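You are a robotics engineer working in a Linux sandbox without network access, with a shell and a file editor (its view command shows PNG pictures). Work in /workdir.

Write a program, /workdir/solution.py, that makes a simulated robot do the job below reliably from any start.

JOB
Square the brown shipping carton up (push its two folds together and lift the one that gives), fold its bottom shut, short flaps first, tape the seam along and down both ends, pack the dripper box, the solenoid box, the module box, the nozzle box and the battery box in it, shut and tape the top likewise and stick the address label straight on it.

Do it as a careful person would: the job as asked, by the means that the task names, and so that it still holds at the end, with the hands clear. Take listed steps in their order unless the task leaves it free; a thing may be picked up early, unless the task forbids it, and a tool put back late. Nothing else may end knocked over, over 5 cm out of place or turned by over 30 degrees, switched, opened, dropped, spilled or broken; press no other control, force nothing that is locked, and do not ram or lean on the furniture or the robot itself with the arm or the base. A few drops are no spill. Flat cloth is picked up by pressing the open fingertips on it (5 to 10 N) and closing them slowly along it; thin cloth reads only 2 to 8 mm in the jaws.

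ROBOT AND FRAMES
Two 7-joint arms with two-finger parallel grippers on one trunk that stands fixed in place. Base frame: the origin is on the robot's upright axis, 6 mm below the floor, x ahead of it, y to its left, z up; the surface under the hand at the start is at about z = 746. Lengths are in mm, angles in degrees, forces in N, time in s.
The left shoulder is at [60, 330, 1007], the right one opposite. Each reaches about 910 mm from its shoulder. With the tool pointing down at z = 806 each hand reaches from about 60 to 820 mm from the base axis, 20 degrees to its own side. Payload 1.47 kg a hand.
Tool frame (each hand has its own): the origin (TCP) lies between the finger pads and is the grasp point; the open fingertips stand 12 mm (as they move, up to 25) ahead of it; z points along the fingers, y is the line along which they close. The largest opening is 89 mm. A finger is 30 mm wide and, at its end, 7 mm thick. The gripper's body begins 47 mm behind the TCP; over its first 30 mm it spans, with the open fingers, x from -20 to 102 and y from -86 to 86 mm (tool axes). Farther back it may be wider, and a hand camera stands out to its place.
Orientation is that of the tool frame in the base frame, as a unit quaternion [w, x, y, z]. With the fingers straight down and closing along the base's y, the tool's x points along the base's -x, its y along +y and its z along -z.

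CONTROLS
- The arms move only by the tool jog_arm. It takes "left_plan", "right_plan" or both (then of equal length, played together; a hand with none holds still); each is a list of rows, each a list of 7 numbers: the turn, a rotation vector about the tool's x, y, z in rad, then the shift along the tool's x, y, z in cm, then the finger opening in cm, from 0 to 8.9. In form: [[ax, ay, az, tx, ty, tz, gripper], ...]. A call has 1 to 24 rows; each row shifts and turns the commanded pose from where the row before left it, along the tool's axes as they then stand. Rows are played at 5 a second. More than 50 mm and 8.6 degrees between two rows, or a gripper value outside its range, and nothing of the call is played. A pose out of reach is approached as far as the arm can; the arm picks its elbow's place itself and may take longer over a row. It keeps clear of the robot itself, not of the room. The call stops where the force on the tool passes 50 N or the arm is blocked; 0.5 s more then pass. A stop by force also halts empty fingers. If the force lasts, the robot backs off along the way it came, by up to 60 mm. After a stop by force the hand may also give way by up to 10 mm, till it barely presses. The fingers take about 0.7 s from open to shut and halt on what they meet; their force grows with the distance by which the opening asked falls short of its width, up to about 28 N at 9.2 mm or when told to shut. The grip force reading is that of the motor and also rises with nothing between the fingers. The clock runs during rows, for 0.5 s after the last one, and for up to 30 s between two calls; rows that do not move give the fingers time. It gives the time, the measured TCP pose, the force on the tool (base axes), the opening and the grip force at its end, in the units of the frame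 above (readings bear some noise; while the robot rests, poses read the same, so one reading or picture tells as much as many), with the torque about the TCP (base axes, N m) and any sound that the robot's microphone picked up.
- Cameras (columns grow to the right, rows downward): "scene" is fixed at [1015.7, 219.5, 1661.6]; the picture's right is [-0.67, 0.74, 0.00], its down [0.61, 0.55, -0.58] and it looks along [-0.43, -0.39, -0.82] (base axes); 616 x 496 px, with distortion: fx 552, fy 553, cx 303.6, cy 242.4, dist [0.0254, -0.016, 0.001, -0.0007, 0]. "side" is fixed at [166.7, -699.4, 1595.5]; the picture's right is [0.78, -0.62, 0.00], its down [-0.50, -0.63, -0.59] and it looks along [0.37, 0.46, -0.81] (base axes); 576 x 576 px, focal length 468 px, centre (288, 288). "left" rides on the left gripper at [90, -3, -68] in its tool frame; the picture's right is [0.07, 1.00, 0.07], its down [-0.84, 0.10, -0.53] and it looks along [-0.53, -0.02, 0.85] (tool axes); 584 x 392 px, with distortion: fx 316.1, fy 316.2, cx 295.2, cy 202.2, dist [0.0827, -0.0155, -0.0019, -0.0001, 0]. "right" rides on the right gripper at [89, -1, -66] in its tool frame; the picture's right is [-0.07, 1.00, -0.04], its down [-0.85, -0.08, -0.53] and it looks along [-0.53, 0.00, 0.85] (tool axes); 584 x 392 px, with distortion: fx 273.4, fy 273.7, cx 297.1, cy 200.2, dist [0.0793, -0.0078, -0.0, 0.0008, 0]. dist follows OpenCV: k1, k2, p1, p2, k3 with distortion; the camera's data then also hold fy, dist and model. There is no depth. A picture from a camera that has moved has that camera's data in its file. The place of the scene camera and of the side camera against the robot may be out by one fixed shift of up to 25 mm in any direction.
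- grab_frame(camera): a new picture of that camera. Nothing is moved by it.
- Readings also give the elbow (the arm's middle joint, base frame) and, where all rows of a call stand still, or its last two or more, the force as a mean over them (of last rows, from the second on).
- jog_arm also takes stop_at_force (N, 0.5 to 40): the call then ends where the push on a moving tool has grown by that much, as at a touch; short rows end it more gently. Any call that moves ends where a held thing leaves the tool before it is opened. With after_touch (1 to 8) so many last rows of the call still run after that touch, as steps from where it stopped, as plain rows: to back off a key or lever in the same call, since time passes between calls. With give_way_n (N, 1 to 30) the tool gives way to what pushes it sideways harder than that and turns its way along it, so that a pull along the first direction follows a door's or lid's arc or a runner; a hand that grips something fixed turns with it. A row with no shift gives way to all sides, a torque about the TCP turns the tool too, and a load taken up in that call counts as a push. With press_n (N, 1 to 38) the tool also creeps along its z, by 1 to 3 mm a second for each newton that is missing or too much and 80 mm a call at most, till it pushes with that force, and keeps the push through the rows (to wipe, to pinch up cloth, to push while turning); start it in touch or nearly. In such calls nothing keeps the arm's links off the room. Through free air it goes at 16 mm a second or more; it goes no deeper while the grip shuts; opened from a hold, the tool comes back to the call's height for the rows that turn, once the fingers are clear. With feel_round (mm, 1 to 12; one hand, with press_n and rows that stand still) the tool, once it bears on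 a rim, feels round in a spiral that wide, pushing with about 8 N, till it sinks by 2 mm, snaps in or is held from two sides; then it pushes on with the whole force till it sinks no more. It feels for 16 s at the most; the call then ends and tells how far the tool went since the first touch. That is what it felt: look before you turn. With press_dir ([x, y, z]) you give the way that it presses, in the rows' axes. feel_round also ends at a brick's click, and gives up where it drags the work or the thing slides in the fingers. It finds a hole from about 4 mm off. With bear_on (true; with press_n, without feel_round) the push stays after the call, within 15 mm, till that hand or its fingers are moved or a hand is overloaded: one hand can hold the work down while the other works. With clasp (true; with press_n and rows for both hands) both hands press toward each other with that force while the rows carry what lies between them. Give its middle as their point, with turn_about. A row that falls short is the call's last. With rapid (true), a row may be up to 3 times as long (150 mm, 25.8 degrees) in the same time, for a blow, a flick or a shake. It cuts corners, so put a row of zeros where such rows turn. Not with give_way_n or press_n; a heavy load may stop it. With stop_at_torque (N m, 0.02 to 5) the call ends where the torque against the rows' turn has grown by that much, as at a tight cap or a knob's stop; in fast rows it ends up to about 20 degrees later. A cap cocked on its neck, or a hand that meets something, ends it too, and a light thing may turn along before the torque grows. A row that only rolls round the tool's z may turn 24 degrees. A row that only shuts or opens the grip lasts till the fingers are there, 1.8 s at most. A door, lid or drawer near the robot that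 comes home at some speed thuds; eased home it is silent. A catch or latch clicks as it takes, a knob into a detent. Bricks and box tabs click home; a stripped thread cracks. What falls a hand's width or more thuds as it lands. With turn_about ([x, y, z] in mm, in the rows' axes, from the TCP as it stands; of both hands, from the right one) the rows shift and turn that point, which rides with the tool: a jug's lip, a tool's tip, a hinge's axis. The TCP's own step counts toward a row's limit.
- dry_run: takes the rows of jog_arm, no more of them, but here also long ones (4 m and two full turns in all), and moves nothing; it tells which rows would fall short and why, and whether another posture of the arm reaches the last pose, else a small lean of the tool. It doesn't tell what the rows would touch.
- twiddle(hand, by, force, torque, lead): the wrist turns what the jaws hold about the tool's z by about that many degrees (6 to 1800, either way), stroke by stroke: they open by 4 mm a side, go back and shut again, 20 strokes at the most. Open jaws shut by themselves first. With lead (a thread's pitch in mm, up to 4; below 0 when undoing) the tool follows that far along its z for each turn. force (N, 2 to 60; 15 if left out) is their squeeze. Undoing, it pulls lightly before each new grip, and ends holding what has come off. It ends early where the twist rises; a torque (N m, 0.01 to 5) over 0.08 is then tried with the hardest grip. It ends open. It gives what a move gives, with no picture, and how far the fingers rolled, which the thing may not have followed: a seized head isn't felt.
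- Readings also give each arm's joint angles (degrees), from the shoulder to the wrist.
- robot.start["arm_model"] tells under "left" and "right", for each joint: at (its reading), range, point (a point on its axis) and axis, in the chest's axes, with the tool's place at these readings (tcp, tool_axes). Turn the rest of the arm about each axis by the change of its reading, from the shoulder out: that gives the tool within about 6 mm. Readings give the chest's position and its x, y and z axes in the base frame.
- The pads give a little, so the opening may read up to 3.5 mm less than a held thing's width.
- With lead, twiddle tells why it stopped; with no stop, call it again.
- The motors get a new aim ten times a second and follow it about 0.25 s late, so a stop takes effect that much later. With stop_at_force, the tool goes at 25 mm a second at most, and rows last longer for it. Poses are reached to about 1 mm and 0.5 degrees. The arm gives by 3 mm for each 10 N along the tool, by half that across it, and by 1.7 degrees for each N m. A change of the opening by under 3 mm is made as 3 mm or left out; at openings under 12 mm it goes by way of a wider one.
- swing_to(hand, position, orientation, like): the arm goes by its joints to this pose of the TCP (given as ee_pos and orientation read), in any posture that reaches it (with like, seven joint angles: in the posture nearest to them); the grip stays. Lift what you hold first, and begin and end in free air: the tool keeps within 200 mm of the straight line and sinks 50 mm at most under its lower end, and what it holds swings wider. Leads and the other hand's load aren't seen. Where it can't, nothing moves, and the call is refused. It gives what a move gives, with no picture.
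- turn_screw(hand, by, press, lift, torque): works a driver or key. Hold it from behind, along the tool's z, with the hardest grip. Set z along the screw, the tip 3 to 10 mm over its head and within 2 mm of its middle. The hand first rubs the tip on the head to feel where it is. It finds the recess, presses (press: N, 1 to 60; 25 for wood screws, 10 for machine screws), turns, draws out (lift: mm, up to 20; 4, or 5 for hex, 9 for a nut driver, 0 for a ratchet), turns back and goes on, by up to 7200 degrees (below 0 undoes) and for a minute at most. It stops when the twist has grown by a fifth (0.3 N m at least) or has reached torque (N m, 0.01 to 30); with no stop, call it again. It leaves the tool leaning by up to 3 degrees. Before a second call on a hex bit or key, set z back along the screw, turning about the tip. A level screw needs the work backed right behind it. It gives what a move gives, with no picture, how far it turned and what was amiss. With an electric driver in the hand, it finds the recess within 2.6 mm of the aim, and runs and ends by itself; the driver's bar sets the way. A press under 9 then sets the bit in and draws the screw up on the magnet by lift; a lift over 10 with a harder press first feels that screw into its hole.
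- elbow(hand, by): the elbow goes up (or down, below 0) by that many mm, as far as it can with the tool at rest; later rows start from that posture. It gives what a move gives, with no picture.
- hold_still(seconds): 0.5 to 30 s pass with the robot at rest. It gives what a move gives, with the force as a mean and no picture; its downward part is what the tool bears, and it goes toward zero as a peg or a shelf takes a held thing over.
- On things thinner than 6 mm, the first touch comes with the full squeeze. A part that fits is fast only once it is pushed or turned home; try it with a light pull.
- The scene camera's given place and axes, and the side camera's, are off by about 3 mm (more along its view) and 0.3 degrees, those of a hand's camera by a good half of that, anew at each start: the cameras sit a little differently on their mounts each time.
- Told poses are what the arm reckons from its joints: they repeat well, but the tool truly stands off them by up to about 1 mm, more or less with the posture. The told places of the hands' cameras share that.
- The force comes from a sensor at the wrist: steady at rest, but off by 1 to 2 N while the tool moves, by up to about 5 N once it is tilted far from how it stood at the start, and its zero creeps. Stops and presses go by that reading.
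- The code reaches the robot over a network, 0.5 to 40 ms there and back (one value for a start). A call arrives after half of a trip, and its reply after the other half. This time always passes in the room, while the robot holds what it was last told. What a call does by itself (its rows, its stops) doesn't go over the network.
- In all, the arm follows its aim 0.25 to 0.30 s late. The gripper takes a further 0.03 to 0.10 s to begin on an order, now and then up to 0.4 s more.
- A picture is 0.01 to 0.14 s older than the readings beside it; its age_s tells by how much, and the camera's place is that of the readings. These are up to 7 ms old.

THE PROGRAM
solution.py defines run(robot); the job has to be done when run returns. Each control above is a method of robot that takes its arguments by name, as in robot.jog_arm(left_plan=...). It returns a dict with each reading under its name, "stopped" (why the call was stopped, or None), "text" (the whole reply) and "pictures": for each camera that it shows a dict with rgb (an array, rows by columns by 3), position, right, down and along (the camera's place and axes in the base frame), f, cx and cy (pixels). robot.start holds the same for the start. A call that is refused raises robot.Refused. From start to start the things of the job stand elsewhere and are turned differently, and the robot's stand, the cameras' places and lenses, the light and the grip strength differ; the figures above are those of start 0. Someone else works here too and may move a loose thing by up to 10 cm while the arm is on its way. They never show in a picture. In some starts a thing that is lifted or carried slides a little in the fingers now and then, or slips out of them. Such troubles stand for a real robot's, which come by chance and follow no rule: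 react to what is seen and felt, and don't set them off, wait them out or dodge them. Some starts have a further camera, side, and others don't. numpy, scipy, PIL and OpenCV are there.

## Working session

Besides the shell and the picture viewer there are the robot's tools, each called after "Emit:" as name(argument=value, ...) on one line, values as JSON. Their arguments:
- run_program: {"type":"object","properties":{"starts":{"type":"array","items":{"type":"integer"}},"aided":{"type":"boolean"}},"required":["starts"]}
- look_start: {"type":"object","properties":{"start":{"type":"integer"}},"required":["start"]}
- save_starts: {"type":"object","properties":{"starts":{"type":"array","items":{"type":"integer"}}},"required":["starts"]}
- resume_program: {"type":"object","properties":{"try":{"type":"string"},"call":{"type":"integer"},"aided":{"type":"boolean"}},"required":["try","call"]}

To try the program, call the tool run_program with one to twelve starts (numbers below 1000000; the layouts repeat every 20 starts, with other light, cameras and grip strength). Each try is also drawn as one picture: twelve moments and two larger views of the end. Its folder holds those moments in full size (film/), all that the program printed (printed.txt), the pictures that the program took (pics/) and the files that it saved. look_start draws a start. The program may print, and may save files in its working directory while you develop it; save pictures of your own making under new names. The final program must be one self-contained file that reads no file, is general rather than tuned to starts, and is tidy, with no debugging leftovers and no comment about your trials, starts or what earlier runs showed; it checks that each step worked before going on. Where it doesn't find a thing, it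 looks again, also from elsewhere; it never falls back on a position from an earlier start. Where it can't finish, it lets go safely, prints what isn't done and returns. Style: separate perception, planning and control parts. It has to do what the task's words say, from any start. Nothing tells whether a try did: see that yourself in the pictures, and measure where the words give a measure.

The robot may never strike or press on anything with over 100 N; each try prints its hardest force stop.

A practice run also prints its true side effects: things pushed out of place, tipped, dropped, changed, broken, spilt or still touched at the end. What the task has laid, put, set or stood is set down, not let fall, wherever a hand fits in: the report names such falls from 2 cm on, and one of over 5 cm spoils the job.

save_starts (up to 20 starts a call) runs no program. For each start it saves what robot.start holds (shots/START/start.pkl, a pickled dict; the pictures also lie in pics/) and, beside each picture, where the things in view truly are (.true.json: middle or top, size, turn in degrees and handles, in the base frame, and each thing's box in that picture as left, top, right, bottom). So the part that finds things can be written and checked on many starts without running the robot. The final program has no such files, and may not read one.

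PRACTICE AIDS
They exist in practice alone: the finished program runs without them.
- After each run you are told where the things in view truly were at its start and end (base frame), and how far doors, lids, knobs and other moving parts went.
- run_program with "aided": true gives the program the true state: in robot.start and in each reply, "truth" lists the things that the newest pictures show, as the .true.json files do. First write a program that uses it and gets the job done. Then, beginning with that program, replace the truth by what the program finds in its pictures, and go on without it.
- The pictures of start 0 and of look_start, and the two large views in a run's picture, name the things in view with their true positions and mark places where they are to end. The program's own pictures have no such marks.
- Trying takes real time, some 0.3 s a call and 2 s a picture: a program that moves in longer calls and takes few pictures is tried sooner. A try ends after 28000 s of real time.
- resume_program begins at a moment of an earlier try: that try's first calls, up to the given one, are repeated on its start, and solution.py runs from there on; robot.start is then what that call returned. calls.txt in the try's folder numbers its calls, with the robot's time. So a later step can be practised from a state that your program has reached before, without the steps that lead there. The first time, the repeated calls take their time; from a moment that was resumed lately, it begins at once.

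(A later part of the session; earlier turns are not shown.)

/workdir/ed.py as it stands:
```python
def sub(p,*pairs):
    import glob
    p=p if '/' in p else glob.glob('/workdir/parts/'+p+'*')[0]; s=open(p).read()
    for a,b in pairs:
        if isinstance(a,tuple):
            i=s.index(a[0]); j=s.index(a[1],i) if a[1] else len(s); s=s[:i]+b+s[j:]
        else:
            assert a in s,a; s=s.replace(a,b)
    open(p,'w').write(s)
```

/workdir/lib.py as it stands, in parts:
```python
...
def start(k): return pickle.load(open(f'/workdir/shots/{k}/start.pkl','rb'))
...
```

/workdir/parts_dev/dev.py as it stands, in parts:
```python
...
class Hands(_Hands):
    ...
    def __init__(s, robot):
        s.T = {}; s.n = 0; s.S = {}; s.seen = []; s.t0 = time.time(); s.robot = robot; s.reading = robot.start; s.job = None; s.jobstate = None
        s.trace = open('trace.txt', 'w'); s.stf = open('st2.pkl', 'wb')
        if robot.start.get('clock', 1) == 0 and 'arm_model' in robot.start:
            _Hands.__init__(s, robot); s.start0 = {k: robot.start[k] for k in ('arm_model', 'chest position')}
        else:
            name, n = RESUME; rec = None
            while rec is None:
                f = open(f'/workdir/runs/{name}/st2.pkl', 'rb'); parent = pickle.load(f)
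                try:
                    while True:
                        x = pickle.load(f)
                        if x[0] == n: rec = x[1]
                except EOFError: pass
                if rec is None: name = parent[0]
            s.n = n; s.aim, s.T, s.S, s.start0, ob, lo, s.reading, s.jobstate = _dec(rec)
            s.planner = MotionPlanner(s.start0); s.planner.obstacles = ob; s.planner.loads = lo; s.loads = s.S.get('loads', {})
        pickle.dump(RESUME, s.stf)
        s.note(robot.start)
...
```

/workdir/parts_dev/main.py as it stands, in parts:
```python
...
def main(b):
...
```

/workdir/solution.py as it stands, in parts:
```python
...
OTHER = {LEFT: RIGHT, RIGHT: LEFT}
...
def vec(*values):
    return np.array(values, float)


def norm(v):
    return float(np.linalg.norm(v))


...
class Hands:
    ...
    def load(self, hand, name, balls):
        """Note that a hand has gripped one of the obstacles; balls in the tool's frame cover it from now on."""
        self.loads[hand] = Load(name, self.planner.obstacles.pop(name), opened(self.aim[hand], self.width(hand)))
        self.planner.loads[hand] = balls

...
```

```bash
cd /workdir && cat parts/40_moves.py
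```

```text
Stage = namedtuple("Stage", "paths step touch", defaults=(40.0, None))
Stage.__doc__ = "Paths by hand, played together at `step` mm a row; a force of `touch` ends them."


def whole(stages):
    paths = {}
    for stage in stages:
        for hand, path in stage.paths.items():
            paths.setdefault(hand, []).extend(path)
    return paths


def both(pose_of, *arguments):
    """The same path for either hand: one pose for each tuple of arguments."""
    return {hand: [pose_of(hand, *values) for values in arguments] for hand in OTHER}


def sweep(first, last, step=10):
    return np.linspace(first, last, 1 + math.ceil(abs(last - first) / step))


def leaning(x, lean):
    """Tool axes with the fingers down, tipped by an angle toward x, the side of the camera."""
    return frame(x * sind(lean) - Z * cosd(lean), x)


def viewing_poses(target, reach, direction, near):
    """Poses from which a hand's camera sees a point along a direction, those most like a given pose first."""
    camera, sight = vec(90, 0, -67), rot(Y, -24)
    turns = [frame(direction, heading(yaw)) @ sight.T for yaw in range(0, 360, 45)]
    turns.sort(key=lambda R: angle_between(R, near.R))
    return [Pose(target - unit(direction) * reach - R @ camera, R, WIDE) for R in turns]


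def upright_turns(near):
    return sorted((leaning(heading(yaw), 0) for yaw in range(0, 360, 45)), key=lambda R: angle_between(R, near.R))


def room_at(points, bench, things):
    """How far points lie from the nearest thing, and within the bench's edges."""
    inside = (bench.half - np.abs((points - bench.centre) @ bench.R))[..., :2].min(-1)
    return np.min([thing.distance(points) for thing in things], 0), inside


def free_spots(bench, things, near, radius):
    """Points of the bench with room around them, the roomier and nearer ones first."""
    points = Block(bench.at(0, 0, bench.half[2]), bench.R, bench.half * (1, 1, 0)).points(20)
    room = np.minimum(*room_at(points + Z * 5, bench, things))
    order = np.argsort(np.linalg.norm((points - near)[:, :2], axis=1) / 4 - np.minimum(room, radius + 40))
    return points[order[room[order] > radius]]


def spread_out(places, ideal, scale, suits, most):
    """Some suitable places that differ from each other, from the one nearest to an ideal on."""
    chosen = []
    for place in sorted(map(np.array, places), key=lambda place: norm((place - ideal) / scale)):
        if len(chosen) < most and all(norm((place - other) / scale) > 0.8 for other in chosen) and suits(place):
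            chosen.append(place)
            yield place


@lru_cache(maxsize=None)
def hand_points(opening):
    return np.vstack([part.points(10 if i < 6 else 25) for i, part in enumerate(hand_blocks(opening))])


def hand_gap(poses, blocks):
    """The least distance between the gripper, in some poses, and some blocks."""
    points = np.vstack([pose.p + hand_points(round(pose.g)) @ pose.R.T for pose in poses])
    return min((block.distance(points).min() for block in blocks), default=np.inf)


def from_above(pose, height=110):
    return [shifted(pose, Z * height), pose]


def dragged(flat, goal):
    """The flat carton on its way to a place; it has shifted before it has turned much."""
    return [placed(flat.centre + (goal.centre - flat.centre) * min(1, 2.5 * share), flat.centre[2],
                   flat.yaw + wrap(goal.yaw - flat.yaw) * share ** 1.5, FLAT_HALF) for share in np.linspace(0, 1, 11)]


def dragging_stages(flat, goal, flips):
    """Two fingertips pin the flat carton and slide it along."""
    aside = -90 - flat.yaw - wrap(goal.yaw - flat.yaw) / 2

    def finger(hand, carton, above=0):
        out = OUTWARD[hand] * heading(carton.yaw + aside)
        return touching(carton.at(0, 0, FLAT_HALF[2] + above) + 100 * out, Z, frame(-Z - 0.4 * out, np.cross(Z, out) * flips[hand]))

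    return [Stage(both(finger, (flat, 90), (flat, 3))),
            Stage(both(finger, *[(carton, 3) for carton in dragged(flat, goal)]), 8),
            Stage(both(finger, (goal, 90)))]


def fold_offsets(flat, things):
    """For each hand, how far from the middle of its fold the fingers have the best room."""
    def room(hand, offset):
        point = flat.at(OUTWARD[hand] * (flat.half[0] + 14), offset, -flat.half[2])
        return min(hand_gap([tip_pose(point, leaning(flat.R[:, 1], 0))], things), 12)

    return {hand: max((0, -24, 24), key=partial(room, hand)) for hand in OTHER}


def squaring_stages(flat, slide, flips, offsets):
    """Push the folds together, lift the right one, and bend the walls past square so that they stay up.

    The carton slides to the right as it rises, which leaves the left hand room to lean away from it.
    """
    u, v = flat.R[:, 0], flat.R[:, 1]

    def finger(hand, angle, along, up, tilt):
        fold = flat.at(slide * min(1, (1 - cosd(angle)) / (1 - cosd(80))) - flat.half[0], offsets[hand], 2 - flat.half[2])
        R = rot(v, OUTWARD[hand] * tilt) @ frame(-Z, v * flips[hand])
        return tip_pose(fold + u * along + Z * up, R, y=-7 * OUTWARD[hand] * np.sign(R[:, 1] @ u))

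    def at_fold(hand, angle, squeeze=0, above=0):
        if hand == RIGHT:
            return finger(hand, angle, 222 + 180 * cosd(angle) - squeeze, 180 * sind(angle) - 6 + above, 0)
        tilt = np.clip(angle - 35, 0, 45)
        return finger(hand, angle, squeeze, 14 * sind(tilt) + above, tilt)

    def at_wall(angle, radius, tilt=45):
        return finger(RIGHT, 90, 222 + radius * cosd(angle), radius * sind(angle), tilt)

    def on_top(angle, above=0):
        return finger(RIGHT, 90, 180 + 184 * cosd(angle), 184 * sind(angle) + 12 + above, 45)

    return [
        Stage(both(at_fold, (2, -7, 90), (2, -7, 16))),
        Stage(both(at_fold, (2, -7)), 5, 5),
        Stage(both(at_fold, (2, 15)), 4),
        Stage(both(at_fold, (5, 15), (8, 14), (12, 10), (16, 7), (20, 4), (30, 2)), 5),
        Stage(both(at_fold, *[(angle,) for angle in sweep(35, 80, 5)]), 12),
        Stage({RIGHT: [at_wall(80, 174, tilt) for tilt in (15, 30, 45)]
               + [at_wall(angle, 170) for angle in sweep(85, 100, 5)] + [on_top(110)]}, 10),
        Stage({LEFT: [at_fold(LEFT, 80, -10), at_fold(LEFT, 80, -80, 65), at_fold(LEFT, 80, -130, 210)]}),
        Stage({RIGHT: [on_top(angle) for angle in sweep(115, 136, 5)]}, 8),
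        Stage({RIGHT: [on_top(angle) for angle in sweep(130, 95, 5)] + [on_top(70, 50)]}, 12)]


def tipping_stages(start, goal, level, azimuth, turn, flip):
    """Clasp the carton by its end walls, lift it, tip it about its length and set it down."""

    def clasp(hand, share, z, gap):
        u = heading(start.yaw + wrap(goal.yaw - start.yaw) * min(1, 2 * share))
        up = rot(-u, azimuth + turn * share) @ Z
        centre = at_height(start.centre + (goal.centre - start.centre) * min(1, 2 * share), z)
        return tip_pose(centre + OUTWARD[hand] * u * (END + 1 + gap), frame(-OUTWARD[hand] * u - up, up * flip), 60, x=15 * flip)

    first, high, last = start.centre[2], level + 180, goal.centre[2]
    return [
        Stage(both(clasp, (0, first + 70, 50), (0, first, 22)), 10, 6),
        Stage(both(clasp, (0, first, -7)), 6),
        Stage(both(clasp, (0, first + 10, -7), *[(share, high, -7) for share in np.linspace(0, 1, 16)], (1, last + 7, -7)), 15),
        Stage(both(clasp, (1, last - 10, -7)), 3, 2),
        Stage(both(clasp, (1, last, 14)), 7),
        Stage(both(clasp, (1, last + 15, 25), (1, last + 70, 50)))]


def tipping_variants(start, goal, level, turn):
    """Ways to tip the carton; hands that end low stay nearly upright, to keep the knuckles off the bench."""
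    ends = (30, 15) if goal.centre[2] - level < LYING - 10 else (60, 45, 30) if turn > 0 else (30, 45, 60)
    return [tipping_stages(start, goal, level, math.copysign(end, turn) - turn, turn, flip) for flip in (-1, 1) for end in ends]


class Flaps:
    """Paths for folding the upper flaps of the carton and for holding them shut.

    A push from the side would only shove the light carton away. So a fingertip bears down on the
    flap's edge, which pins the carton, and leads it inward till the flap can be pressed from above.
    Each such path begins over the edge, and its second pose is on the edge.
    """

    def __init__(self, carton):
        self.carton = carton
        self.u, self.n = carton.R[:, 0], carton.R[:, 1]
        self.low = leaning(self.u * cosd(33) - self.n * sind(33), 55)

    def point(self, out, angle, radius, along=0):
        """A point of the flap of the wall that faces `out`."""
        reach, hinge = (END, SHORT_HINGE) if abs(out @ self.u) > 0.5 else (SIDE, LONG_HINGE)
        return self.carton.at(along, 0, hinge) + out * (reach - 1) + (Z * cosd(angle) - out * sind(angle)) * radius

    def on_face(self, out, angle, R, along=0):
        normal = out * cosd(angle) + Z * sind(angle)
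        return touching(self.point(out, angle, 60, along) + 2 * normal, normal, R)

    def by_edge(self, out, along, turn_at):
        path = [tip_pose(self.point(out, angle, FLAP - sunk, along), turn_at(angle))
                for angle, sunk in ((0, 5), (8, 5), (16, 4), (24, 3), (32, 2), (42, 1))]
        return [shifted(path[0], Z * 40)] + path

    def short(self, hand, angle):
        def turn_at(angle):
            return leaning(self.u, -OUTWARD[hand] * min(10 + angle * 0.4, 25))

        out = OUTWARD[hand] * self.u
        return self.by_edge(out, 0, turn_at) + [self.on_face(out, a, turn_at(a)) for a in sweep(70, angle)]

    def off_short(self, hand, angle):
        path = self.short(hand, angle)
        return path[:6:-1] + [shifted(path[6], Z * 55 + OUTWARD[hand] * self.u * 30)]

    def across_short(self, above):
        """Wide open over both short flaps, leaning back from the far long flap."""
        back = 2 + np.clip(above - 15, 0, 50) / 2
        return touching(self.carton.at(0, -back, SHORT_HINGE + 2 + above), Z, leaning(self.n, 12), WIDE)

    def far(self):
        def turn_at(angle):
            return rot(self.u, -min(14 + angle * 0.4, 30)) @ frame(self.u * 0.55 - Z, self.n)

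        return self.by_edge(self.n, -65, turn_at) + [self.on_face(self.n, a, turn_at(a), -65) for a in (60, 75, 90)]

    def near(self):
        """It ends with the fingertip across the seam, holding both long flaps."""
        def turn_at(angle):
            return leaning(self.n, 10 - angle / 9)

        return (self.by_edge(-self.n, 45, turn_at)
                + [tip_pose(self.point(-self.n, angle, FLAP, 45), turn_at(angle)) for angle in (58, 74, 90)])

    def on_seam(self, above):
        return tip_pose(self.carton.at(-80, 0, LID + above), self.low, 56, x=-15)

    def on_corner(self, above):
        return tip_pose(self.carton.at(-80, 66, LID + above), self.low, 0, x=-15)

    def to_seam(self):
        return [shifted(self.far()[-1], Z * 35), self.on_seam(35), self.on_seam(0)]

    def to_corner(self):
        return [opened(self.on_seam(20), 62), self.on_corner(20), self.on_corner(0)]

    def left_path(self):
        """All that the left hand does from the long flaps on till the seam is taped."""
        return self.far() + self.to_seam() + self.to_corner()


def gun_grasps(gun):
    """The hand leans toward the handle's end, so that the handle comes to rest under the gripper."""
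    return [Pose(gun.at(*GUN_GRIP), leaning(gun.R[:, 0], lean), 56) for lean in (44, 36, 28)]


def gun_as_held():
    gun = Block(np.zeros(3), rot(X, 180), GUN_HALF)
    return gun.relative_to(Pose(gun.at(*GUN_GRIP), leaning(X, 46), 0))


def gun_balls(held):
    spots = ((38, -9, 62), (100, 30, 32), (138, 45, 32), (-100, 15, 22), (-135, 15, 22))
    return np.array([[*held.at(x, y, 0), radius] for x, y, radius in spots])


class TapeRun:
    """The way of the gun's roller: up the right wall, along the seam and down the left wall.

    A place on it is the distance to the left of the carton's middle, the height over the lid,
    and the slope of the handle.
    """

    WALL, TAB, STEEP, SHALLOW = END + 14, -42.0, 85, 42

    def __init__(self, carton, held):
        self.carton, self.held = carton, held
        self.ahead = -carton.R[:, 0]

    def pose(self, along, up, slope):
        x = -self.ahead * cosd(slope) - Z * sind(slope)
        y = self.ahead * sind(slope) - Z * cosd(slope)
        R = np.column_stack([x, y, np.cross(x, y)])
        return self.held.carrier(self.carton.at(-along, 0, LID + up) - R @ GUN_ROLLER, R)

    def place(self, pose):
        offset = self.held.carried_by(pose).at(*GUN_ROLLER) - self.carton.at(0, 0, LID)
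        return offset @ self.ahead, offset[2]

    def lead_in(self):
        return [self.pose(-self.WALL - gap, up, self.STEEP) for gap, up in ((55, 40), (30, self.TAB), (7, self.TAB))]

    def climb(self, wall):
        places = ((wall, -2), (wall + 4, 4), (wall + 12, 7), (-85, 7))
        return [self.pose(along, up, self.STEEP) for along, up in places]

    def first_half(self, top):
        return [self.pose(10, top, self.STEEP)]

    def second_half(self, top):
        places = ((105, top), (118, 8), (127, 2), (133, -8), (133, -18))
        return ([self.pose(10 + 95 * share, top, self.STEEP + (self.SHALLOW - self.STEEP) * share) for share in np.arange(1, 8) / 8]
                + [self.pose(along, up, self.SHALLOW) for along, up in places])

    def descent(self, wall):
        return [self.pose(wall, self.TAB, self.SHALLOW)]

    def cut(self):
        """Raising the handle while going back over the carton draws the blade through the tape."""
        return [self.pose(*place) for place in ((150, self.TAB, self.SHALLOW), (150, -20, self.SHALLOW), (165, 30, self.SHALLOW),
                                                (150, 70, self.STEEP), (-60, 80, self.STEEP))]

    def path(self):
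        return (self.lead_in() + self.climb(-self.WALL) + self.first_half(7) + self.second_half(7)
                + self.descent(self.WALL) + self.cut())


class Packing:
    """Where the next box goes: three into corners, one where room is left, the last onto the lowest.

    Between the raised flaps the upright hand fits only near the middle. So it reaches a corner rolled
    to one side, and sets the box down on a long edge, from which it settles flat.
    """

    FLOOR, ROOM = 6 - LID, vec(END - 10, SIDE - 10)

    def __init__(self, carton, packed):
        self.carton, self.boxes = carton, sorted(packed.values(), key=lambda box: box.half[2])
        self.support = self.boxes.pop(0) if len(packed) >= 4 else None

    def local(self, points):
        return (points - self.carton.centre) @ self.carton.R

    def spots(self, half):
        """Places for the foot of a box, each with how far it may stay short of it."""
        if self.support:
            return [(self.local(self.support.at(0, 0, self.support.half[2])), 22)]
        taken, corner = [np.sign(self.local(box.centre)[0]) for box in self.boxes], self.ROOM[0] - half[0]
        if len(taken) == 3:
            places = itertools.product((-1, 1), (8, 22, 32, 42, 53), (corner, 40, 15))
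        else:
            places = [(end, across, corner) for end in (-1, 1) for across in ((28, 40, 53) if end in taken else (53,))]
        return [(vec(end * along, side * across, self.FLOOR), 52) for end, across, along in places for side in (1, -1)]

    def setting(self, held, spot, turn):
        """The pose that brings a held box as near to a spot as the hand fits, and the box as it then comes to lie."""
        roll = rot(X, np.interp(spot[1], (-53, -33, 33, 53), (-26, -18, 18, 26)))
        from_edge = held.half * (0, np.sign(spot[1]), 1)
        centre = spot - from_edge * Y + roll @ from_edge
        pose = held.carrier(self.carton.at(*centre), self.carton.R @ roll @ rot(Z, turn), 2 * held.half[1] + 7)
        hand = self.local(pose.p + hand_points(round(pose.g)) @ pose.R.T)
        along = hand[hand[:, 2] < STANDING + 6, 0]
        back = self.carton.R[:, 0] * np.clip(0, -self.ROOM[0] - along.min(), self.ROOM[0] - along.max())
        return shifted(pose, back), Block(self.carton.at(*spot) + Z * held.half + back, self.carton.R, held.half)

    def paths(self, held):
        """Ways down into the carton for a held box, each after a measure of how well it suits; the best first."""
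        rated = []
        for (spot, slack), turn in itertools.product(self.spots(held.half), (0, 180)):
            pose, box = self.setting(held, spot, turn)
            gap = min(hand_gap([pose], self.boxes) + 3, *(other.distance(box.points(12)).min() for other in self.boxes), 10)
            overhead = pose._replace(p=at_height(pose.p, self.carton.centre[2] + STANDING + 70))
            rated.append((min(2 * gap, slack - abs(self.local(box.centre)[0] - spot[0])), [overhead, pose]))
        return sorted((pair for pair in rated if pair[0] > 0), key=score_of, reverse=True)


def box_grasp(box, turn, lean, offset):
    """A grip from above. The camera is turned against the box's length, and `offset` is a share of the way to its end."""
    x = heading(box.yaw + turn)
    length, width = box.half[1::-1] if turn % 180 else box.half[:2]
    spot = box.at(0, 0, max(5 - box.half[2], box.half[2] - 24)) + x * offset * (length - 19)
    return touching(spot, Z, leaning(x, lean), min(2 * width, WIDE))


def with_room(grasps, neighbours):
    """Those grips for which the fingers have room, opened as far as it allows."""
    for grasp in grasps:
        tried = [opened(grasp, min(grasp.g + more, WIDE)) for more in (22, 13, 7) if grasp.g + 7 <= WIDE]
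        yield from itertools.islice((pose for pose in tried if hand_gap([pose], neighbours) > 2), 1)


def pinching(point, ahead, pitch, flip):
    """The pose that holds the label by its end, so that the spot where it bends is at a point."""
    R = frame(ahead * cosd(pitch) - Z * sind(pitch), np.cross(Z, ahead) * flip)
    return tip_pose(point - R[:, 2] * (LABEL_BEND - 18), R)


def label_grasps(label):
    """Nearly level grips on the end of the label that stands out of the feeder."""
    return [pinching(label.at(LABEL_BEND - label.half[0], 0, 0), label.R[:, 0], pitch, flip)
            for pitch in (14, 22, 30, 38) for flip in (1, -1)]


class Labelling:
    """The label comes in from the left, its drooping end first, and lies down on one long flap."""

    def __init__(self, carton, side, flip):
        self.u, self.flip = carton.R[:, 0], flip
        self.place = Block(carton.at(0, side * 44, LID), carton.R, LABEL_HALF)

    def laying(self):
        end, free = LABEL_HALF[0], 2 * LABEL_HALF[0] - LABEL_BEND
        path = [pinching(self.place.at(end - free * cosd(slope), 0, free * sind(slope) + 1), self.u, 40, self.flip)
                for slope in sweep(54, 0)]
        return [shifted(path[0], Z * 50)] + path

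    def leaving(self):
        pose = opened(self.laying()[-1], 14)
        return [pose, shifted(pose, -self.u * 26), shifted(pose, Z * 60 - self.u * 130)]

    def pressing(self, along, across=0, above=0):
        return touching(self.place.at(along, across, above), Z, leaning(self.u, -8))
```

```bash
cd /workdir && cat parts/24_carton.py parts/30_planning.py; ./b "" 054_start42 179
```

```text
def pieces(*corners, length=45):
    """A line through some points, cut into short segments."""
    segments = []
    for a, b in zip(corners, corners[1:]):
        points = np.linspace(a, b, 1 + max(1, round(norm(np.subtract(b, a)) / length)))
        segments += zip(points, points[1:])
    return segments


class Edges:
    """Tells how well straight segments lie on edges of a picture."""

    def __init__(self, view, blur):
        self.view = view
        tones = cv2.GaussianBlur(view.tones * np.float32((1, 2.5, 2)), (0, 0), blur) * math.hypot(blur, 1)
        self.slopes = [slope * view.free[..., None] for slope in np.gradient(tones, axis=(1, 0))]

    def contrast(self, segments):
        """From 0 to 1 for each segment, given by its two ends."""
        ends = self.view.project(segments)
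        start, span = ends[..., 0, :], ends[..., 1, :] - ends[..., 0, :]
        pixels = start[..., None, :] + span[..., None, :] * np.linspace(0.06, 0.94, 8)[:, None]
        dx, dy = (sample_pixels(slope, pixels).mean(-2) for slope in self.slopes)
        step = np.linalg.norm(dx * span[..., 1:] - dy * span[..., :1], axis=-1) / (np.linalg.norm(span, axis=-1) + 3)
        return step / (step + 0.025)


def moved(segments, places):
    """Segments of a thing's own frame, for each of its places (x, y, z, yaw)."""
    places = np.atleast_2d(places)
    turns = Rotation.from_rotvec(np.radians(places[:, 3:]) * Z).as_matrix()
    return np.einsum("nij,skj->nski", turns, np.asarray(segments, float)) + places[:, None, None, :3]


def slot_candidates(views, z):
    """Places and headings of two dark slots in line, as between the flaps of the flat carton."""
    pitch, found = 2.0, []
    grid = level_grid(vec(500, -150, z), 0, *[np.arange(-520, 520, pitch)] * 2)
    darkness, count = 0, 1e-3
    for view in views:
        thin = cv2.morphologyEx(view.tones[..., 0], cv2.MORPH_BLACKHAT, np.ones((11, 11)))
        board = cv2.blur(colour_masks(view)["wood"].astype(np.float32), (21, 21)) > 0.7
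        seen = view.sees(grid)
        darkness = darkness + cv2.dilate(view.sample(grid, np.clip(thin - 0.15, 0, 0.4) * board), np.ones((3, 3))) * seen
        count = count + seen
    darkness, middle = (darkness / count).astype(np.float32), (len(grid) - 1) / 2
    for angle in range(0, 180, 2):
        turn = cv2.getRotationMatrix2D((middle, middle), angle, 1)
        line = cv2.blur(cv2.warpAffine(darkness, turn, darkness.shape, flags=cv2.WARP_INVERSE_MAP), (1, int(80 / pitch)))
        gap = int(FLAP / pitch)
        pair = np.sqrt(np.abs(np.roll(line, gap, 0) * np.roll(line, -gap, 0))) - line
        _, score, _, spot = cv2.minMaxLoc(pair)
        column, row = turn @ (*spot, 1)
        found.append((score, vec(*(grid[0, 0] + pitch * vec(row, column, 0)), angle + 90)))
    return [place for score, place in sorted(found, key=lambda pair: -pair[0])[:3] if score > 0.06]


def find_flat_carton(views, level):
    """The flat carton. Its slots lie nearer to the fold of the short wall, which tells left from right."""
    left, right, wide = 1 - 2 * SIDE, 2 * END - 5, FLAT_HALF[1]
    outline = pieces((0, wide, 0), (right, wide, -2), (right, -wide, -2), (0, -wide, 0),
                     (left, -wide, -6), (left, wide, -6), (0, wide, 0))
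    slots = [segment for x in (-2, 2) for side in (-1, 1) for segment in pieces((x, side * 47, 0), (x, side * 131, 0))]
    places = [place + (0, 0, 0, turn) for place in slot_candidates(views, level + 13) for turn in (0, 180)]
    for blur in (2.0, 0.7):
        edges = [Edges(view, blur) for view in views]
        rated = [climb(lambda x: sum(edge.contrast(moved(outline + slots, np.insert(x, 2, level + 13))).sum() for edge in edges),
                       [np.delete(place, 2)], vec(3, 3, 1)) for place in places]
        places = [np.insert(x, 2, level + 13) for _, x in sorted(rated, key=lambda pair: -pair[0])]
    if not places:
        return None
    *slot, yaw = places[0]
    return placed(slot + heading(yaw) * (left + right) / 2, level + FLAT_HALF[2], wrap(yaw), FLAT_HALF)



def rectangle(x, y, z):
    return pieces((x, y, z), (-x, y, z), (-x, -y, z), (x, -y, z), (x, y, z))


def carton_edges(state, skew):
    """The edges that the erect carton shows from above, in its own frame. The lying tube is seen from its left."""
    if state == "tube":
        segments = (rectangle(END - 2, STANDING, SIDE)
                    + pieces((-END, 133, SIDE), (-END, 133, -SIDE), (-END, -133, -SIDE), (-END, -133, SIDE)))
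    elif state == "open":
        segments = 2 * rectangle(END, SIDE, STANDING - 3) + rectangle(END - 4, SIDE - 4, STANDING - 3)
    else:
        segments = rectangle(END, SIDE, LID - 3)
        for y in (-1.3, 1.3) if state == "shut" else (-TAPE, TAPE):
            segments += pieces((-100, y, LID), (100, y, LID))
    segments = np.array(segments, float)
    segments[..., 0] += sind(skew) * segments[..., 2 if state == "tube" else 1]
    return segments


def fit_carton(view, state, guess):
    """The erect carton, near a guess or up to a hand's length off it, and by what angle its walls are askew."""
    coarse, fine, z = Edges(view, 2.2), Edges(view, 0.8), guess.centre[2]

    def segments(x):
        return moved(carton_edges(state, x[3]), (x[0], x[1], z, x[2]))[0]

    found = []
    for reach, turn in ((24, 8), (126, 32)):
        shifts = np.arange(-reach, reach + 1, 6)
        places = np.array(list(itertools.product(shifts, shifts, [0], [0]))) + (*guess.centre, guess.yaw)
        starts = []
        for angle in range(-turn, turn + 1, 4):
            score = coarse.contrast(moved(carton_edges(state, 0), places + (0, 0, 0, angle))).sum(1)
            starts.append(vec(*places[score.argmax(), :2], guess.yaw + angle, 0))
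        if state == "tube":
            starts += [start + (*heading(start[2])[:2] * -SIDE * sind(skew), 0, skew) for start in starts for skew in (-8, 8, 16, 24)]
        for edges in (coarse, fine):
            starts = [climb(lambda x: edges.contrast(segments(x)).sum(), starts, vec(3, 3, 1.5, 2), 3)[1]]
        x, y, yaw, skew = best = starts[0]
        seen = view.sees(segments(best)).all(1)
        quality = fine.contrast(segments(best))[seen].mean() if seen.mean() > 0.55 else 0
        found.append((quality, (carton_at((x, y), z, yaw), skew)))
        if quality > 0.72:
            break
    quality, result = max(found, key=score_of)
    fit_carton.q = [q for q, _ in found]
    return result if quality > 0.6 else None


def shows_tape(view, line, across):
    """Whether all of a line is more orange than the board to both sides of it."""
    rows = [np.linspace(*line, 12) + across * side * 2 * TAPE for side in (-1, 0, 1)]
    before, tape, behind = (view.sample(row, cv2.blur(view.tones[..., 1:].sum(-1), (3, 3))) for row in rows)
    return np.mean(tape > np.minimum(before, behind) + 0.1) > 0.6


def fit_held_gun(view, gun):
    """The gun as it really sits in the fingers, from the rims of its roll; None if it is not there."""
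    rims = np.array([segment for radius in (38.5, 54) for segment in pieces(*(GUN_ROLL + circle(radius) - 25 * Z))])

    def gun_of(x):
        R = gun.R @ rot(Y, x[2])
        return Block(gun.at(*(GUN_GRIP + (x[0], x[1], 0))) - R @ GUN_GRIP, R, GUN_HALF)

    def contrast(x):
        return edges.contrast(gun_of(x).centre + rims @ gun_of(x).R.T)

    seen = view.sees(gun.centre + rims @ gun.R.T).all(1)
    starts = [vec(x, 0, pitch) for x in range(-24, 25, 2) for pitch in range(-12, 7, 2)]
    for blur in (3.0, 1.2):
        edges = Edges(view, blur)
        quality, *starts = climb(lambda x: contrast(x)[seen].mean(), starts, vec(1.5, 1, 1))
    return gun_of(starts[0]) if quality > 0.55 else None

# ======================================================================================
# PLANNING
# ======================================================================================

class Arm:
    """Kinematics and bulk of one arm. Every method works on many postures at once."""

    HAND_BALLS = np.array([
        (0, -28, -68, 25), (0, 28, -68, 25), (0, -20, -112, 33), (0, 20, -112, 33), (-42, 0, -101, 22),
        (0, 0, -160, 46), (0, 0, -210, 42), (0, 0, -260, 46), (92, 0, -83, 19), (60, 0, -106, 10)], float)
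    ARM_RADII = vec(65, 62, 65, 60, 50, 52, 50, 48, 58, 54, 50)

    def __init__(self, model, chest):
        self.rest = vec(*model["at"])
        self.limits = np.array(model["range"], float)
        self.points = np.array(model["point"], float) + chest
        self.axes = np.array([unit(a) for a in model["axis"]])
        self.tcp = vec(*model["tcp"]) + chest
        self.tool = Rotation.from_matrix(np.array(model["tool_axes"]).T).as_matrix()
        self.skew = [np.cross(np.eye(3), a) for a in self.axes]
        self.shoulder = self.points[0]
        spread = np.random.default_rng(0).uniform(-1, 1, (72, 7))
        self.seeds = np.vstack([self.rest, vec(0, 0, 0, 110, 0, 50, 0) + spread * vec(130, 70, 130, 50, 150, 90, 160)])

    def forward(self, q):
        """TCP, tool axes, and each joint's point and axis."""
        R = np.broadcast_to(np.eye(3), q.shape[:-1] + (3, 3))
        t = np.zeros(q.shape[:-1] + (3,))
        angles = np.radians(q - self.rest)[..., None, None]
        points, axes = [], []
        for i, K in enumerate(self.skew):
            points.append(R @ self.points[i] + t)
            axes.append(R @ self.axes[i])
            a = angles[..., i, :, :]
            R = R @ (np.eye(3) + np.sin(a) * K + (1 - np.cos(a)) * (K @ K))
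            t = points[-1] - R @ self.points[i]
        return R @ self.tcp + t, R @ self.tool, np.stack(points, -2), np.stack(axes, -2)

    def converge(self, q, pose, rounds):
        """Move postures to a pose by the least joint motion, as the robot's own control does."""
        for _ in range(rounds):
            p, R, points, axes = self.forward(q)
            error = np.hstack([(pose.p - p) / 300, Rotation.from_matrix(pose.R @ R.transpose(0, 2, 1)).as_rotvec()])
            size = np.linalg.norm(error, axis=1)
            if size.max() < 2e-3:
                break
            error *= np.minimum(1, 0.4 / np.maximum(size, 1e-9))[:, None]
            Jt = np.concatenate([np.cross(axes, p[:, None] - points) / 300, axes], 2)
            change = Jt @ np.linalg.solve(Jt.transpose(0, 2, 1) @ Jt + 1e-3 * np.eye(6), error[..., None])
            q = np.clip(q + np.degrees(change[..., 0]), self.limits[:, 0], self.limits[:, 1])
        return q, size < 6e-3

    def postures(self, pose, near):
        """A spread of different postures that reach a pose."""
        q, good = self.converge(np.vstack([near, self.seeds]), pose, 40)
        q = q[good]
        return q[np.sort(np.unique(np.round(q / 12), axis=0, return_index=True)[1])]

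    def follow(self, q, rows):
        """The postures along the rows from each starting posture, and whether each got through."""
        trail, good = [], np.ones(len(q), bool)
        for pose in rows:
            q = q.copy()
            if good.any():
                q[good], good[good.copy()] = self.converge(q[good], pose, 5)
            trail.append(q)
        return np.stack(trail, 1), good

    def balls(self, q, opening, load=None):
        """Centres and radii of balls that cover the arm, the hand and what it carries."""
        p, R, points, axes = self.forward(q)
        shoulder, upper, elbow, wrist = (points[..., i, :] for i in (0, 2, 3, 4))
        along = axes[..., 4, :] * np.sign(np.sum(axes[..., 4, :] * (wrist - elbow), -1, keepdims=True))
        at_elbow, at_wrist = elbow + 55 * axes[..., 3, :], wrist + 55 * axes[..., 5, :]
        arm = np.stack([(shoulder + upper) / 2, upper * .8 + shoulder * .2, at_elbow, elbow - 25 * axes[..., 3, :],
                        at_elbow * .6 + (wrist - 210 * along) * .4, wrist - 275 * along, wrist - 185 * along,
                        at_wrist - 95 * along, at_wrist, wrist, p - 270 * R[..., 2]], -2)
        fingers = [(0, side * (opening / 2 + 4), tip_reach(opening) - back, 13) for side in (-1, 1) for back in (14, 38)]
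        knuckles = [(0, side * (40 + opening * .38), -46 - opening * .2, 13) for side in (-1, 1)]
        local = np.vstack([self.HAND_BALLS, knuckles, fingers] + ([] if load is None else [load]))
        hand = p[..., None, :] + local[:, :3] @ np.swapaxes(R, -1, -2)
        return np.concatenate([arm, hand], -2), np.concatenate([self.ARM_RADII, local[:, 3]])

    def self_clearance(self, centres, radii):
        """Gap between the hand and the arm's own column, upper arm and forearm."""
        n = len(self.ARM_RADII)
        gaps = np.linalg.norm(centres[..., n:, None, :] - centres[..., None, :n - 4, :], axis=-1)
        gaps = (gaps - radii[n:, None] - radii[None, :n - 4]).min((-1, -2))
        offset = centres[..., n - 5:, :] - self.shoulder
        offset[..., 2] = np.maximum(offset[..., 2], 0)
        return np.minimum(gaps, (np.linalg.norm(offset, axis=-1) - radii[n - 5:] - 85).min(-1))


Bulk = namedtuple("Bulk", "centres radii late", defaults=(False,))
Bulk.__doc__ = "The balls of an arm in one or more postures; if `late`, they count only at the end of a path."


class MotionPlanner:
    """Chooses postures and ways that keep the arms within their ranges and off the room.

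    `other` is the bulk of the other arm. `touched` names the obstacles, or the other hand,
    that the hand itself is meant to come close to; the arm still keeps off them.
    """

    def __init__(self, start):
        chest = vec(*start["chest position"])
        self.arms = {hand: Arm(start["arm_model"][hand], chest) for hand in OTHER}
        self.obstacles = {"mast": Block(chest, np.eye(3), vec(40, 40, 900))}
        self.loads = {LEFT: None, RIGHT: None}

    def supposing(self, loads=(), **obstacles):
        """A planner for a later time, when loads and obstacles have changed; None stands for a thing that is gone."""
        later = copy.copy(self)
        later.loads = {**self.loads, **dict(loads)}
        later.obstacles = {name: block for name, block in {**self.obstacles, **obstacles}.items() if block}
        return later

    @staticmethod
    def rows(path, start=None):
        return densify({0: start or path[0]}, {0: path}, 35, 8)[0]

    def bulk(self, hand, postures, opening):
        few = postures[np.unique(np.linspace(0, len(postures) - 1, 7).astype(int))]
        return Bulk(*self.arms[hand].balls(few, opening, self.loads[hand]))

    def clearance(self, hand, q, opening, other=None, touched=()):
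        arm, links = self.arms[hand], len(Arm.ARM_RADII)
        centres, radii = arm.balls(q, opening, self.loads[hand])
        gap = arm.self_clearance(centres, radii)
        for theirs in [] if other is None else other.centres:
            apart = distance.cdist(centres.reshape(-1, 3), theirs).reshape(centres.shape[:-1] + (len(theirs),))
            if OTHER[hand] in touched:
                apart[..., links:, links:] = np.inf
            gap = np.minimum(gap, (apart - radii[:, None] - other.radii).min((-1, -2)))
        for name, block in self.obstacles.items():
            count = links if name in touched else None
            gap = np.minimum(gap, (block.distance(centres[..., :count, :]) - radii[:count]).min(-1))
        return gap

    def rate(self, hand, starts, rows, other=None, touched=()):
        """Score the rows as played from each starting posture; above zero means safe."""
        arm = self.arms[hand]
        trail, good = arm.follow(starts, rows)
        score = np.full(len(starts), -1e3)
        if good.any():
            q = trail[good]
            gap = self.clearance(hand, q, rows[-1].g, None if other and other.late else other, touched).min(1)
            gap = np.minimum(gap, self.clearance(hand, q[:, -1], rows[-1].g, other, touched))
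            slack = np.minimum(q - arm.limits[:, 0], arm.limits[:, 1] - q).min((1, 2))
            jump = np.abs(np.diff(np.concatenate([starts[good, None], q], 1), axis=1)).max((1, 2))
            bend = q[..., 3].min(1)
            score[good] = np.min([gap, 1.5 * (slack - 4), 2.5 * (26 - jump), bend - 32], 0)
        return score, trail

    def straight_way(self, hand, q, here, path, other, beside, touched):
        """Poses that lead from here to the start of a path without a change of posture, or None."""
        for rise in (None, 0, 90):
            top = max(here.p[2], path[0].p[2]) + (rise or 0)
            way = [pose._replace(p=at_height(pose.p, top)) for pose in (here, path[0]) if rise is not None] + path[:1]
            score, trail = self.rate(hand, q[None], self.rows(way, here), other)
            if score[0] > 10:
                return way if self.rate(hand, trail[:, -1], self.rows(path), beside, touched)[0][0] > 10 else None
        return None

    def joint_way(self, hand, start, goal, opening, other):
        """Postures that lead from start to goal by straight moves of the joints, or None."""
        arm = self.arms[hand]
        ends = self.clearance(hand, np.array([start, goal]), opening, other)

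        def clear(a, b, gap_a, gap_b):
            t = np.linspace(0, 1, 25)
            q = a[..., None, :] + (b - a)[..., None, :] * t[:, None]
            wanted = np.minimum(20, np.minimum(gap_a - 2 + 60 * t, gap_b - 2 + 60 * (1 - t)))
            return (self.clearance(hand, q, opening, other) >= wanted).all(-1)

        if clear(start, goal, *ends):
            return [goal]
        random = np.random.default_rng(0)
        for spread in (15, 30, 50, 80):
            via = start + (goal - start) * random.uniform(0, 1, (120, 1)) + random.normal(0, spread, (120, 7))
            via = np.clip(via, arm.limits[:, 0] + 8, arm.limits[:, 1] - 8)
            via = via[(self.clearance(hand, via, opening, other) > 25) & (via[:, 3] > 40)]
            if len(via):
                via = via[clear(start, via, ends[0], 99) & clear(via, goal, 99, ends[1])]
            if len(via):
                length = np.linalg.norm(via - start, axis=1) + np.linalg.norm(via - goal, axis=1)
                return [via[length.argmin()], goal]
        return None

    def best_trails(self, hand, path, near, other=None, touched=()):
        """The series of postures in which a path can be played, the best first, with their scores."""
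        arm = self.arms[hand]
        starts = arm.postures(path[0], near)
        if not len(starts):
            return [], []
        score, trail = self.rate(hand, starts, self.rows(path), other, touched)
        elbow = arm.forward(trail)[2][..., 3, 2].min(1) - arm.shoulder[2]
        merit = np.minimum(score, 25) + elbow / 25 - np.abs(starts - near)[:, :6].sum(1) / 45
        order = [i for i in np.argsort(-merit) if score[i] > 0]
        return trail[order], score[order]

    def expected_bulk(self, hand, path, near, touched):
        """The room that an arm will most likely take up on a path."""
        trails = self.best_trails(hand, path, near, None, touched)[0]
        return self.bulk(hand, trails[0], path[-1].g) if len(trails) else None

    def pairing(self, holding, working, near, touched):
        """The margin, and the right arm's bulk, with which it works while the left stays at the end of its path."""
        ends, scores = self.best_trails(LEFT, holding, self.arms[LEFT].rest, None, touched)
        best = 0, None
        for trail, score in zip(*self.best_trails(RIGHT, working, near, None, touched)) if len(ends) else ():
            if min(score, 18) > best[0]:
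                bulk = Bulk(*self.arms[RIGHT].balls(trail[::3], 0, self.loads[RIGHT]), late=True)
                margin = min(score, np.minimum(scores, self.clearance(LEFT, ends[:, -1], 0, bulk, touched)).max())
                best = max(best, (margin, bulk), key=score_of)
        return best

    def margin(self, hand, path, touched=()):
        """How safely an arm could play a path in its best posture."""
        return max(self.best_trails(hand, path, self.arms[hand].rest, None, touched)[1], default=0)
```

```bash
cd /workdir && cat > b <<'EOF'
#!/bin/bash
# [UNTIL=word] ./b "devfile ..." [try call]...   (several pairs: the one that matches robot.start is taken)
D=$1; shift; L=""; while [ $# -gt 1 ]; do L="$L('$1', $2), "; shift 2; done
( cat parts/*.py; echo "RESUMES = [$L]; RESUME = ('', 0); UNTIL = '$UNTIL'"; cat parts_dev/dev.py parts_dev/main.py; for f in $D; do cat parts_dev/$f.py; done ) > solution.py; python3 -m py_compile solution.py
EOF
python3 - <<'EOF'
from ed import sub
sub('/workdir/parts_dev/dev.py',(("            name, n = RESUME; rec = None","            s.n = n; s.aim"),
'''            global RESUME
            def record(name, n):
                rec = None
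                while rec is None:
                    f = open(f'/workdir/runs/{name}/st2.pkl', 'rb'); parent = pickle.load(f)
                    try:
                        while True:
                            x = pickle.load(f)
                            if x[0] == n: rec = x[1]
                    except EOFError: pass
                    if rec is None: name = parent[0]
                return rec
            RESUME = min(RESUMES, key=lambda r: sum(norm(vec(*record(*r)[6][h + '_ee_pos']) - robot.start[h + '_ee_pos']) for h in OTHER)) if len(RESUMES) > 1 else RESUMES[0]
            rec = record(*RESUME); n = RESUME[1]
'''))
EOF
for s in 42:179 45:193 46:202 48:188; do grep -n "^#${s#*:} \|^#$((${s#*:}-1)) " runs/054_start${s%:*}/trace.txt | cut -c1-150; done; sed -n 178,181p runs/054_start42/calls.txt | cut -c1-150
./b "" 054_start42 179 054_start45 193 054_start46 202 054_start48 188
```

```text
178:#178 t350 jog_a picture._approach | l [ 425.1  -76.6 1105.5] F[0.1 0.8 0.1] w88.3 
179:#179 pic left
192:#192 t363 jog_a picture._approach | l [ 425.  -105.8 1106.5] F[ 0.3 -0.1  0.6] w88.8 
193:#193 pic left
201:#201 t403 jog_a picture._approach | l [ 427.7 -150.3 1115.8] F[-2.   0.1 -0.2] w88.8 
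202:#202 pic left
187:#187 t349 jog_a picture._approach | l [ 426.2 -150.9 1115.7] F[ 0.  -0.3 -0.5] w88.8 
188:#188 pic left
178 349.7 s jog_arm
179 349.7 s grab_frame
180 351.7 s jog_arm
181 351.7 s grab_frame
```

Emit:
resume_program(try="054_start42", call=179, aided=true)

```text
start 42: the program ran to its end; ended at 806 s after 272 calls; force stops 0; side effects: pk label is still touched; picture: runs/055_start42/film.png
truly, at the start (base frame, mm): brown shipping carton middle [443.0, -189.0, 732.0], turned -88.0 degrees; dripper box middle [364.0, 100.0, 750.0], turned -92.0 degrees; brown shipping carton inside top [403.0, -190.0, 824.0], turned -88.0 degrees; solenoid box middle [390.0, 282.0, 752.0], turned 84.0 degrees; module box middle [434.0, 75.0, 747.0], turned 68.0 degrees; nozzle box middle [558.0, 97.0, 745.0], turned -40.0 degrees; battery box middle [467.0, 176.0, 741.0], turned 158.0 degrees; address label middle [687.0, 145.0, 806.0], turned -102.0 degrees; brown shipping carton left wall middle [442.0, -169.0, 739.0], turned to 2.0 degrees (shut 90.0, open 0.0); brown shipping carton left top flap middle [529.0, -165.0, 739.0], turned to 0.0 degrees (shut 90.0, open 0.0); brown shipping carton front top flap middle [534.0, -185.0, 732.0], turned to 0.0 degrees (shut 90.0, open 0.0); brown shipping carton back wall middle [450.0, -369.0, 742.0], turned to 178.0 degrees (shut 90.0, open 0.0); brown shipping carton left bottom flap middle [354.0, -172.0, 739.0], turned to 0.0 degrees (shut 90.0, open 0.0); brown shipping carton back top flap middle [541.0, -365.0, 742.0], turned to 0.0 degrees (shut 90.0, open 0.0); brown shipping carton front bottom flap middle [351.0, -193.0, 732.0], turned to 0.0 degrees (shut 90.0, open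 0.0); brown shipping carton right wall middle [451.0, -389.0, 735.0], turned to 2.0 degrees (shut 90.0, open 0.0)
truly, at the end (base frame, mm): brown shipping carton middle [543.0, -159.0, 778.0], turned -85.0 degrees; dripper box middle [490.0, -103.0, 757.0], turned 93.0 degrees; brown shipping carton inside top [452.0, -168.0, 738.0], turned -85.0 degrees; module box middle [408.0, -232.0, 754.0], turned 95.0 degrees; address label middle [454.0, -158.0, 998.0], turned 11.0 degrees; brown shipping carton back top flap middle [406.0, -170.0, 823.0], turned to 90.1 degrees (shut 90.0, open 0.0); brown shipping carton left top flap middle [445.0, -101.0, 820.0], turned to 89.9 degrees (shut 90.0, open 0.0); brown shipping carton front top flap middle [498.0, -163.0, 823.0], turned to 90.1 degrees (shut 90.0, open 0.0); brown shipping carton right top flap middle [459.0, -232.0, 820.0], turned to 89.9 degrees (shut 90.0, open 0.0); brown shipping carton left wall middle [441.0, -55.0, 778.0], turned to 90.8 degrees (shut 90.0, open 0.0); brown shipping carton back wall middle [360.0, -174.0, 778.0], turned to 89.2 degrees (shut 90.0, open 0.0); brown shipping carton left bottom flap middle [445.0, -101.0, 736.0], turned to 89.7 degrees (shut 90.0, open 0.0); brown shipping carton back bottom flap middle [406.0, -170.0, 732.0], turned to 90.0 degrees (shut 90.0, open 0.0); brown shipping carton right wall middle [462.0, -278.0, 778.0], turned to 90.8 degrees (shut 90.0, open 0.0); brown shipping carton front bottom flap middle [498.0, -163.0, 732.0], turned to 90.0 degrees (shut 90.0, open 0.0); brown shipping carton right bottom flap middle [459.0, -232.0, 736.0], turned to 89.7 degrees (shut 90.0, open 0.0)
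truly, parts that move: brown shipping carton left wall turns from 90 (shut) to 0 (open) degrees: 2 at the start, 2 to 135 on the way, 90.8 at the end; brown shipping carton left top flap turns from 90 (shut) to 0 (open) degrees: 0 at the start, 0 to 98.4 on the way, 89.9 at the end; brown shipping carton front top flap turns from 90 (shut) to 0 (open) degrees: 0 at the start, -1.7 to 90.3 on the way, 90.1 at the end; brown shipping carton back wall turns from 90 (shut) to 0 (open) degrees: 178 at the start, 45 to 178 on the way, 89.2 at the end; brown shipping carton left bottom flap turns from 90 (shut) to 0 (open) degrees: 0 at the start, 0 to 115.6 on the way, 89.7 at the end; brown shipping carton back top flap turns from 90 (shut) to 0 (open) degrees: 0 at the start, 0 to 90.3 on the way, 90.1 at the end; brown shipping carton front bottom flap turns from 90 (shut) to 0 (open) degrees: 0 at the start, 0 to 90.3 on the way, 90 at the end; brown shipping carton right wall turns from 90 (shut) to 0 (open) degrees: 2 at the start, 2 to 135 on the way, 90.8 at the end
#202 pack dripp;   fit open [0.85] [-3.2  2.6] [-0.   0.7]
#225 pack solen;   chose room for the m 11 [] 0s
#247 pack modul;   chose room for the n 10 [] 0s
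#268 pack nozzl;   fit open [0.85] [ 0.5 -4.6] [0.2 1.2]
#290 pack batte; #332 fold top s;   held [ 0.3 -1.8 -3.7]
#375 {'heard': 'snap'}
#381 swing posture off by 41
#395 tape top; EXC stick_label:2247 Failed('the label does not lie straight on the carton') #449
#451 end, real 678s cpu 19s
```

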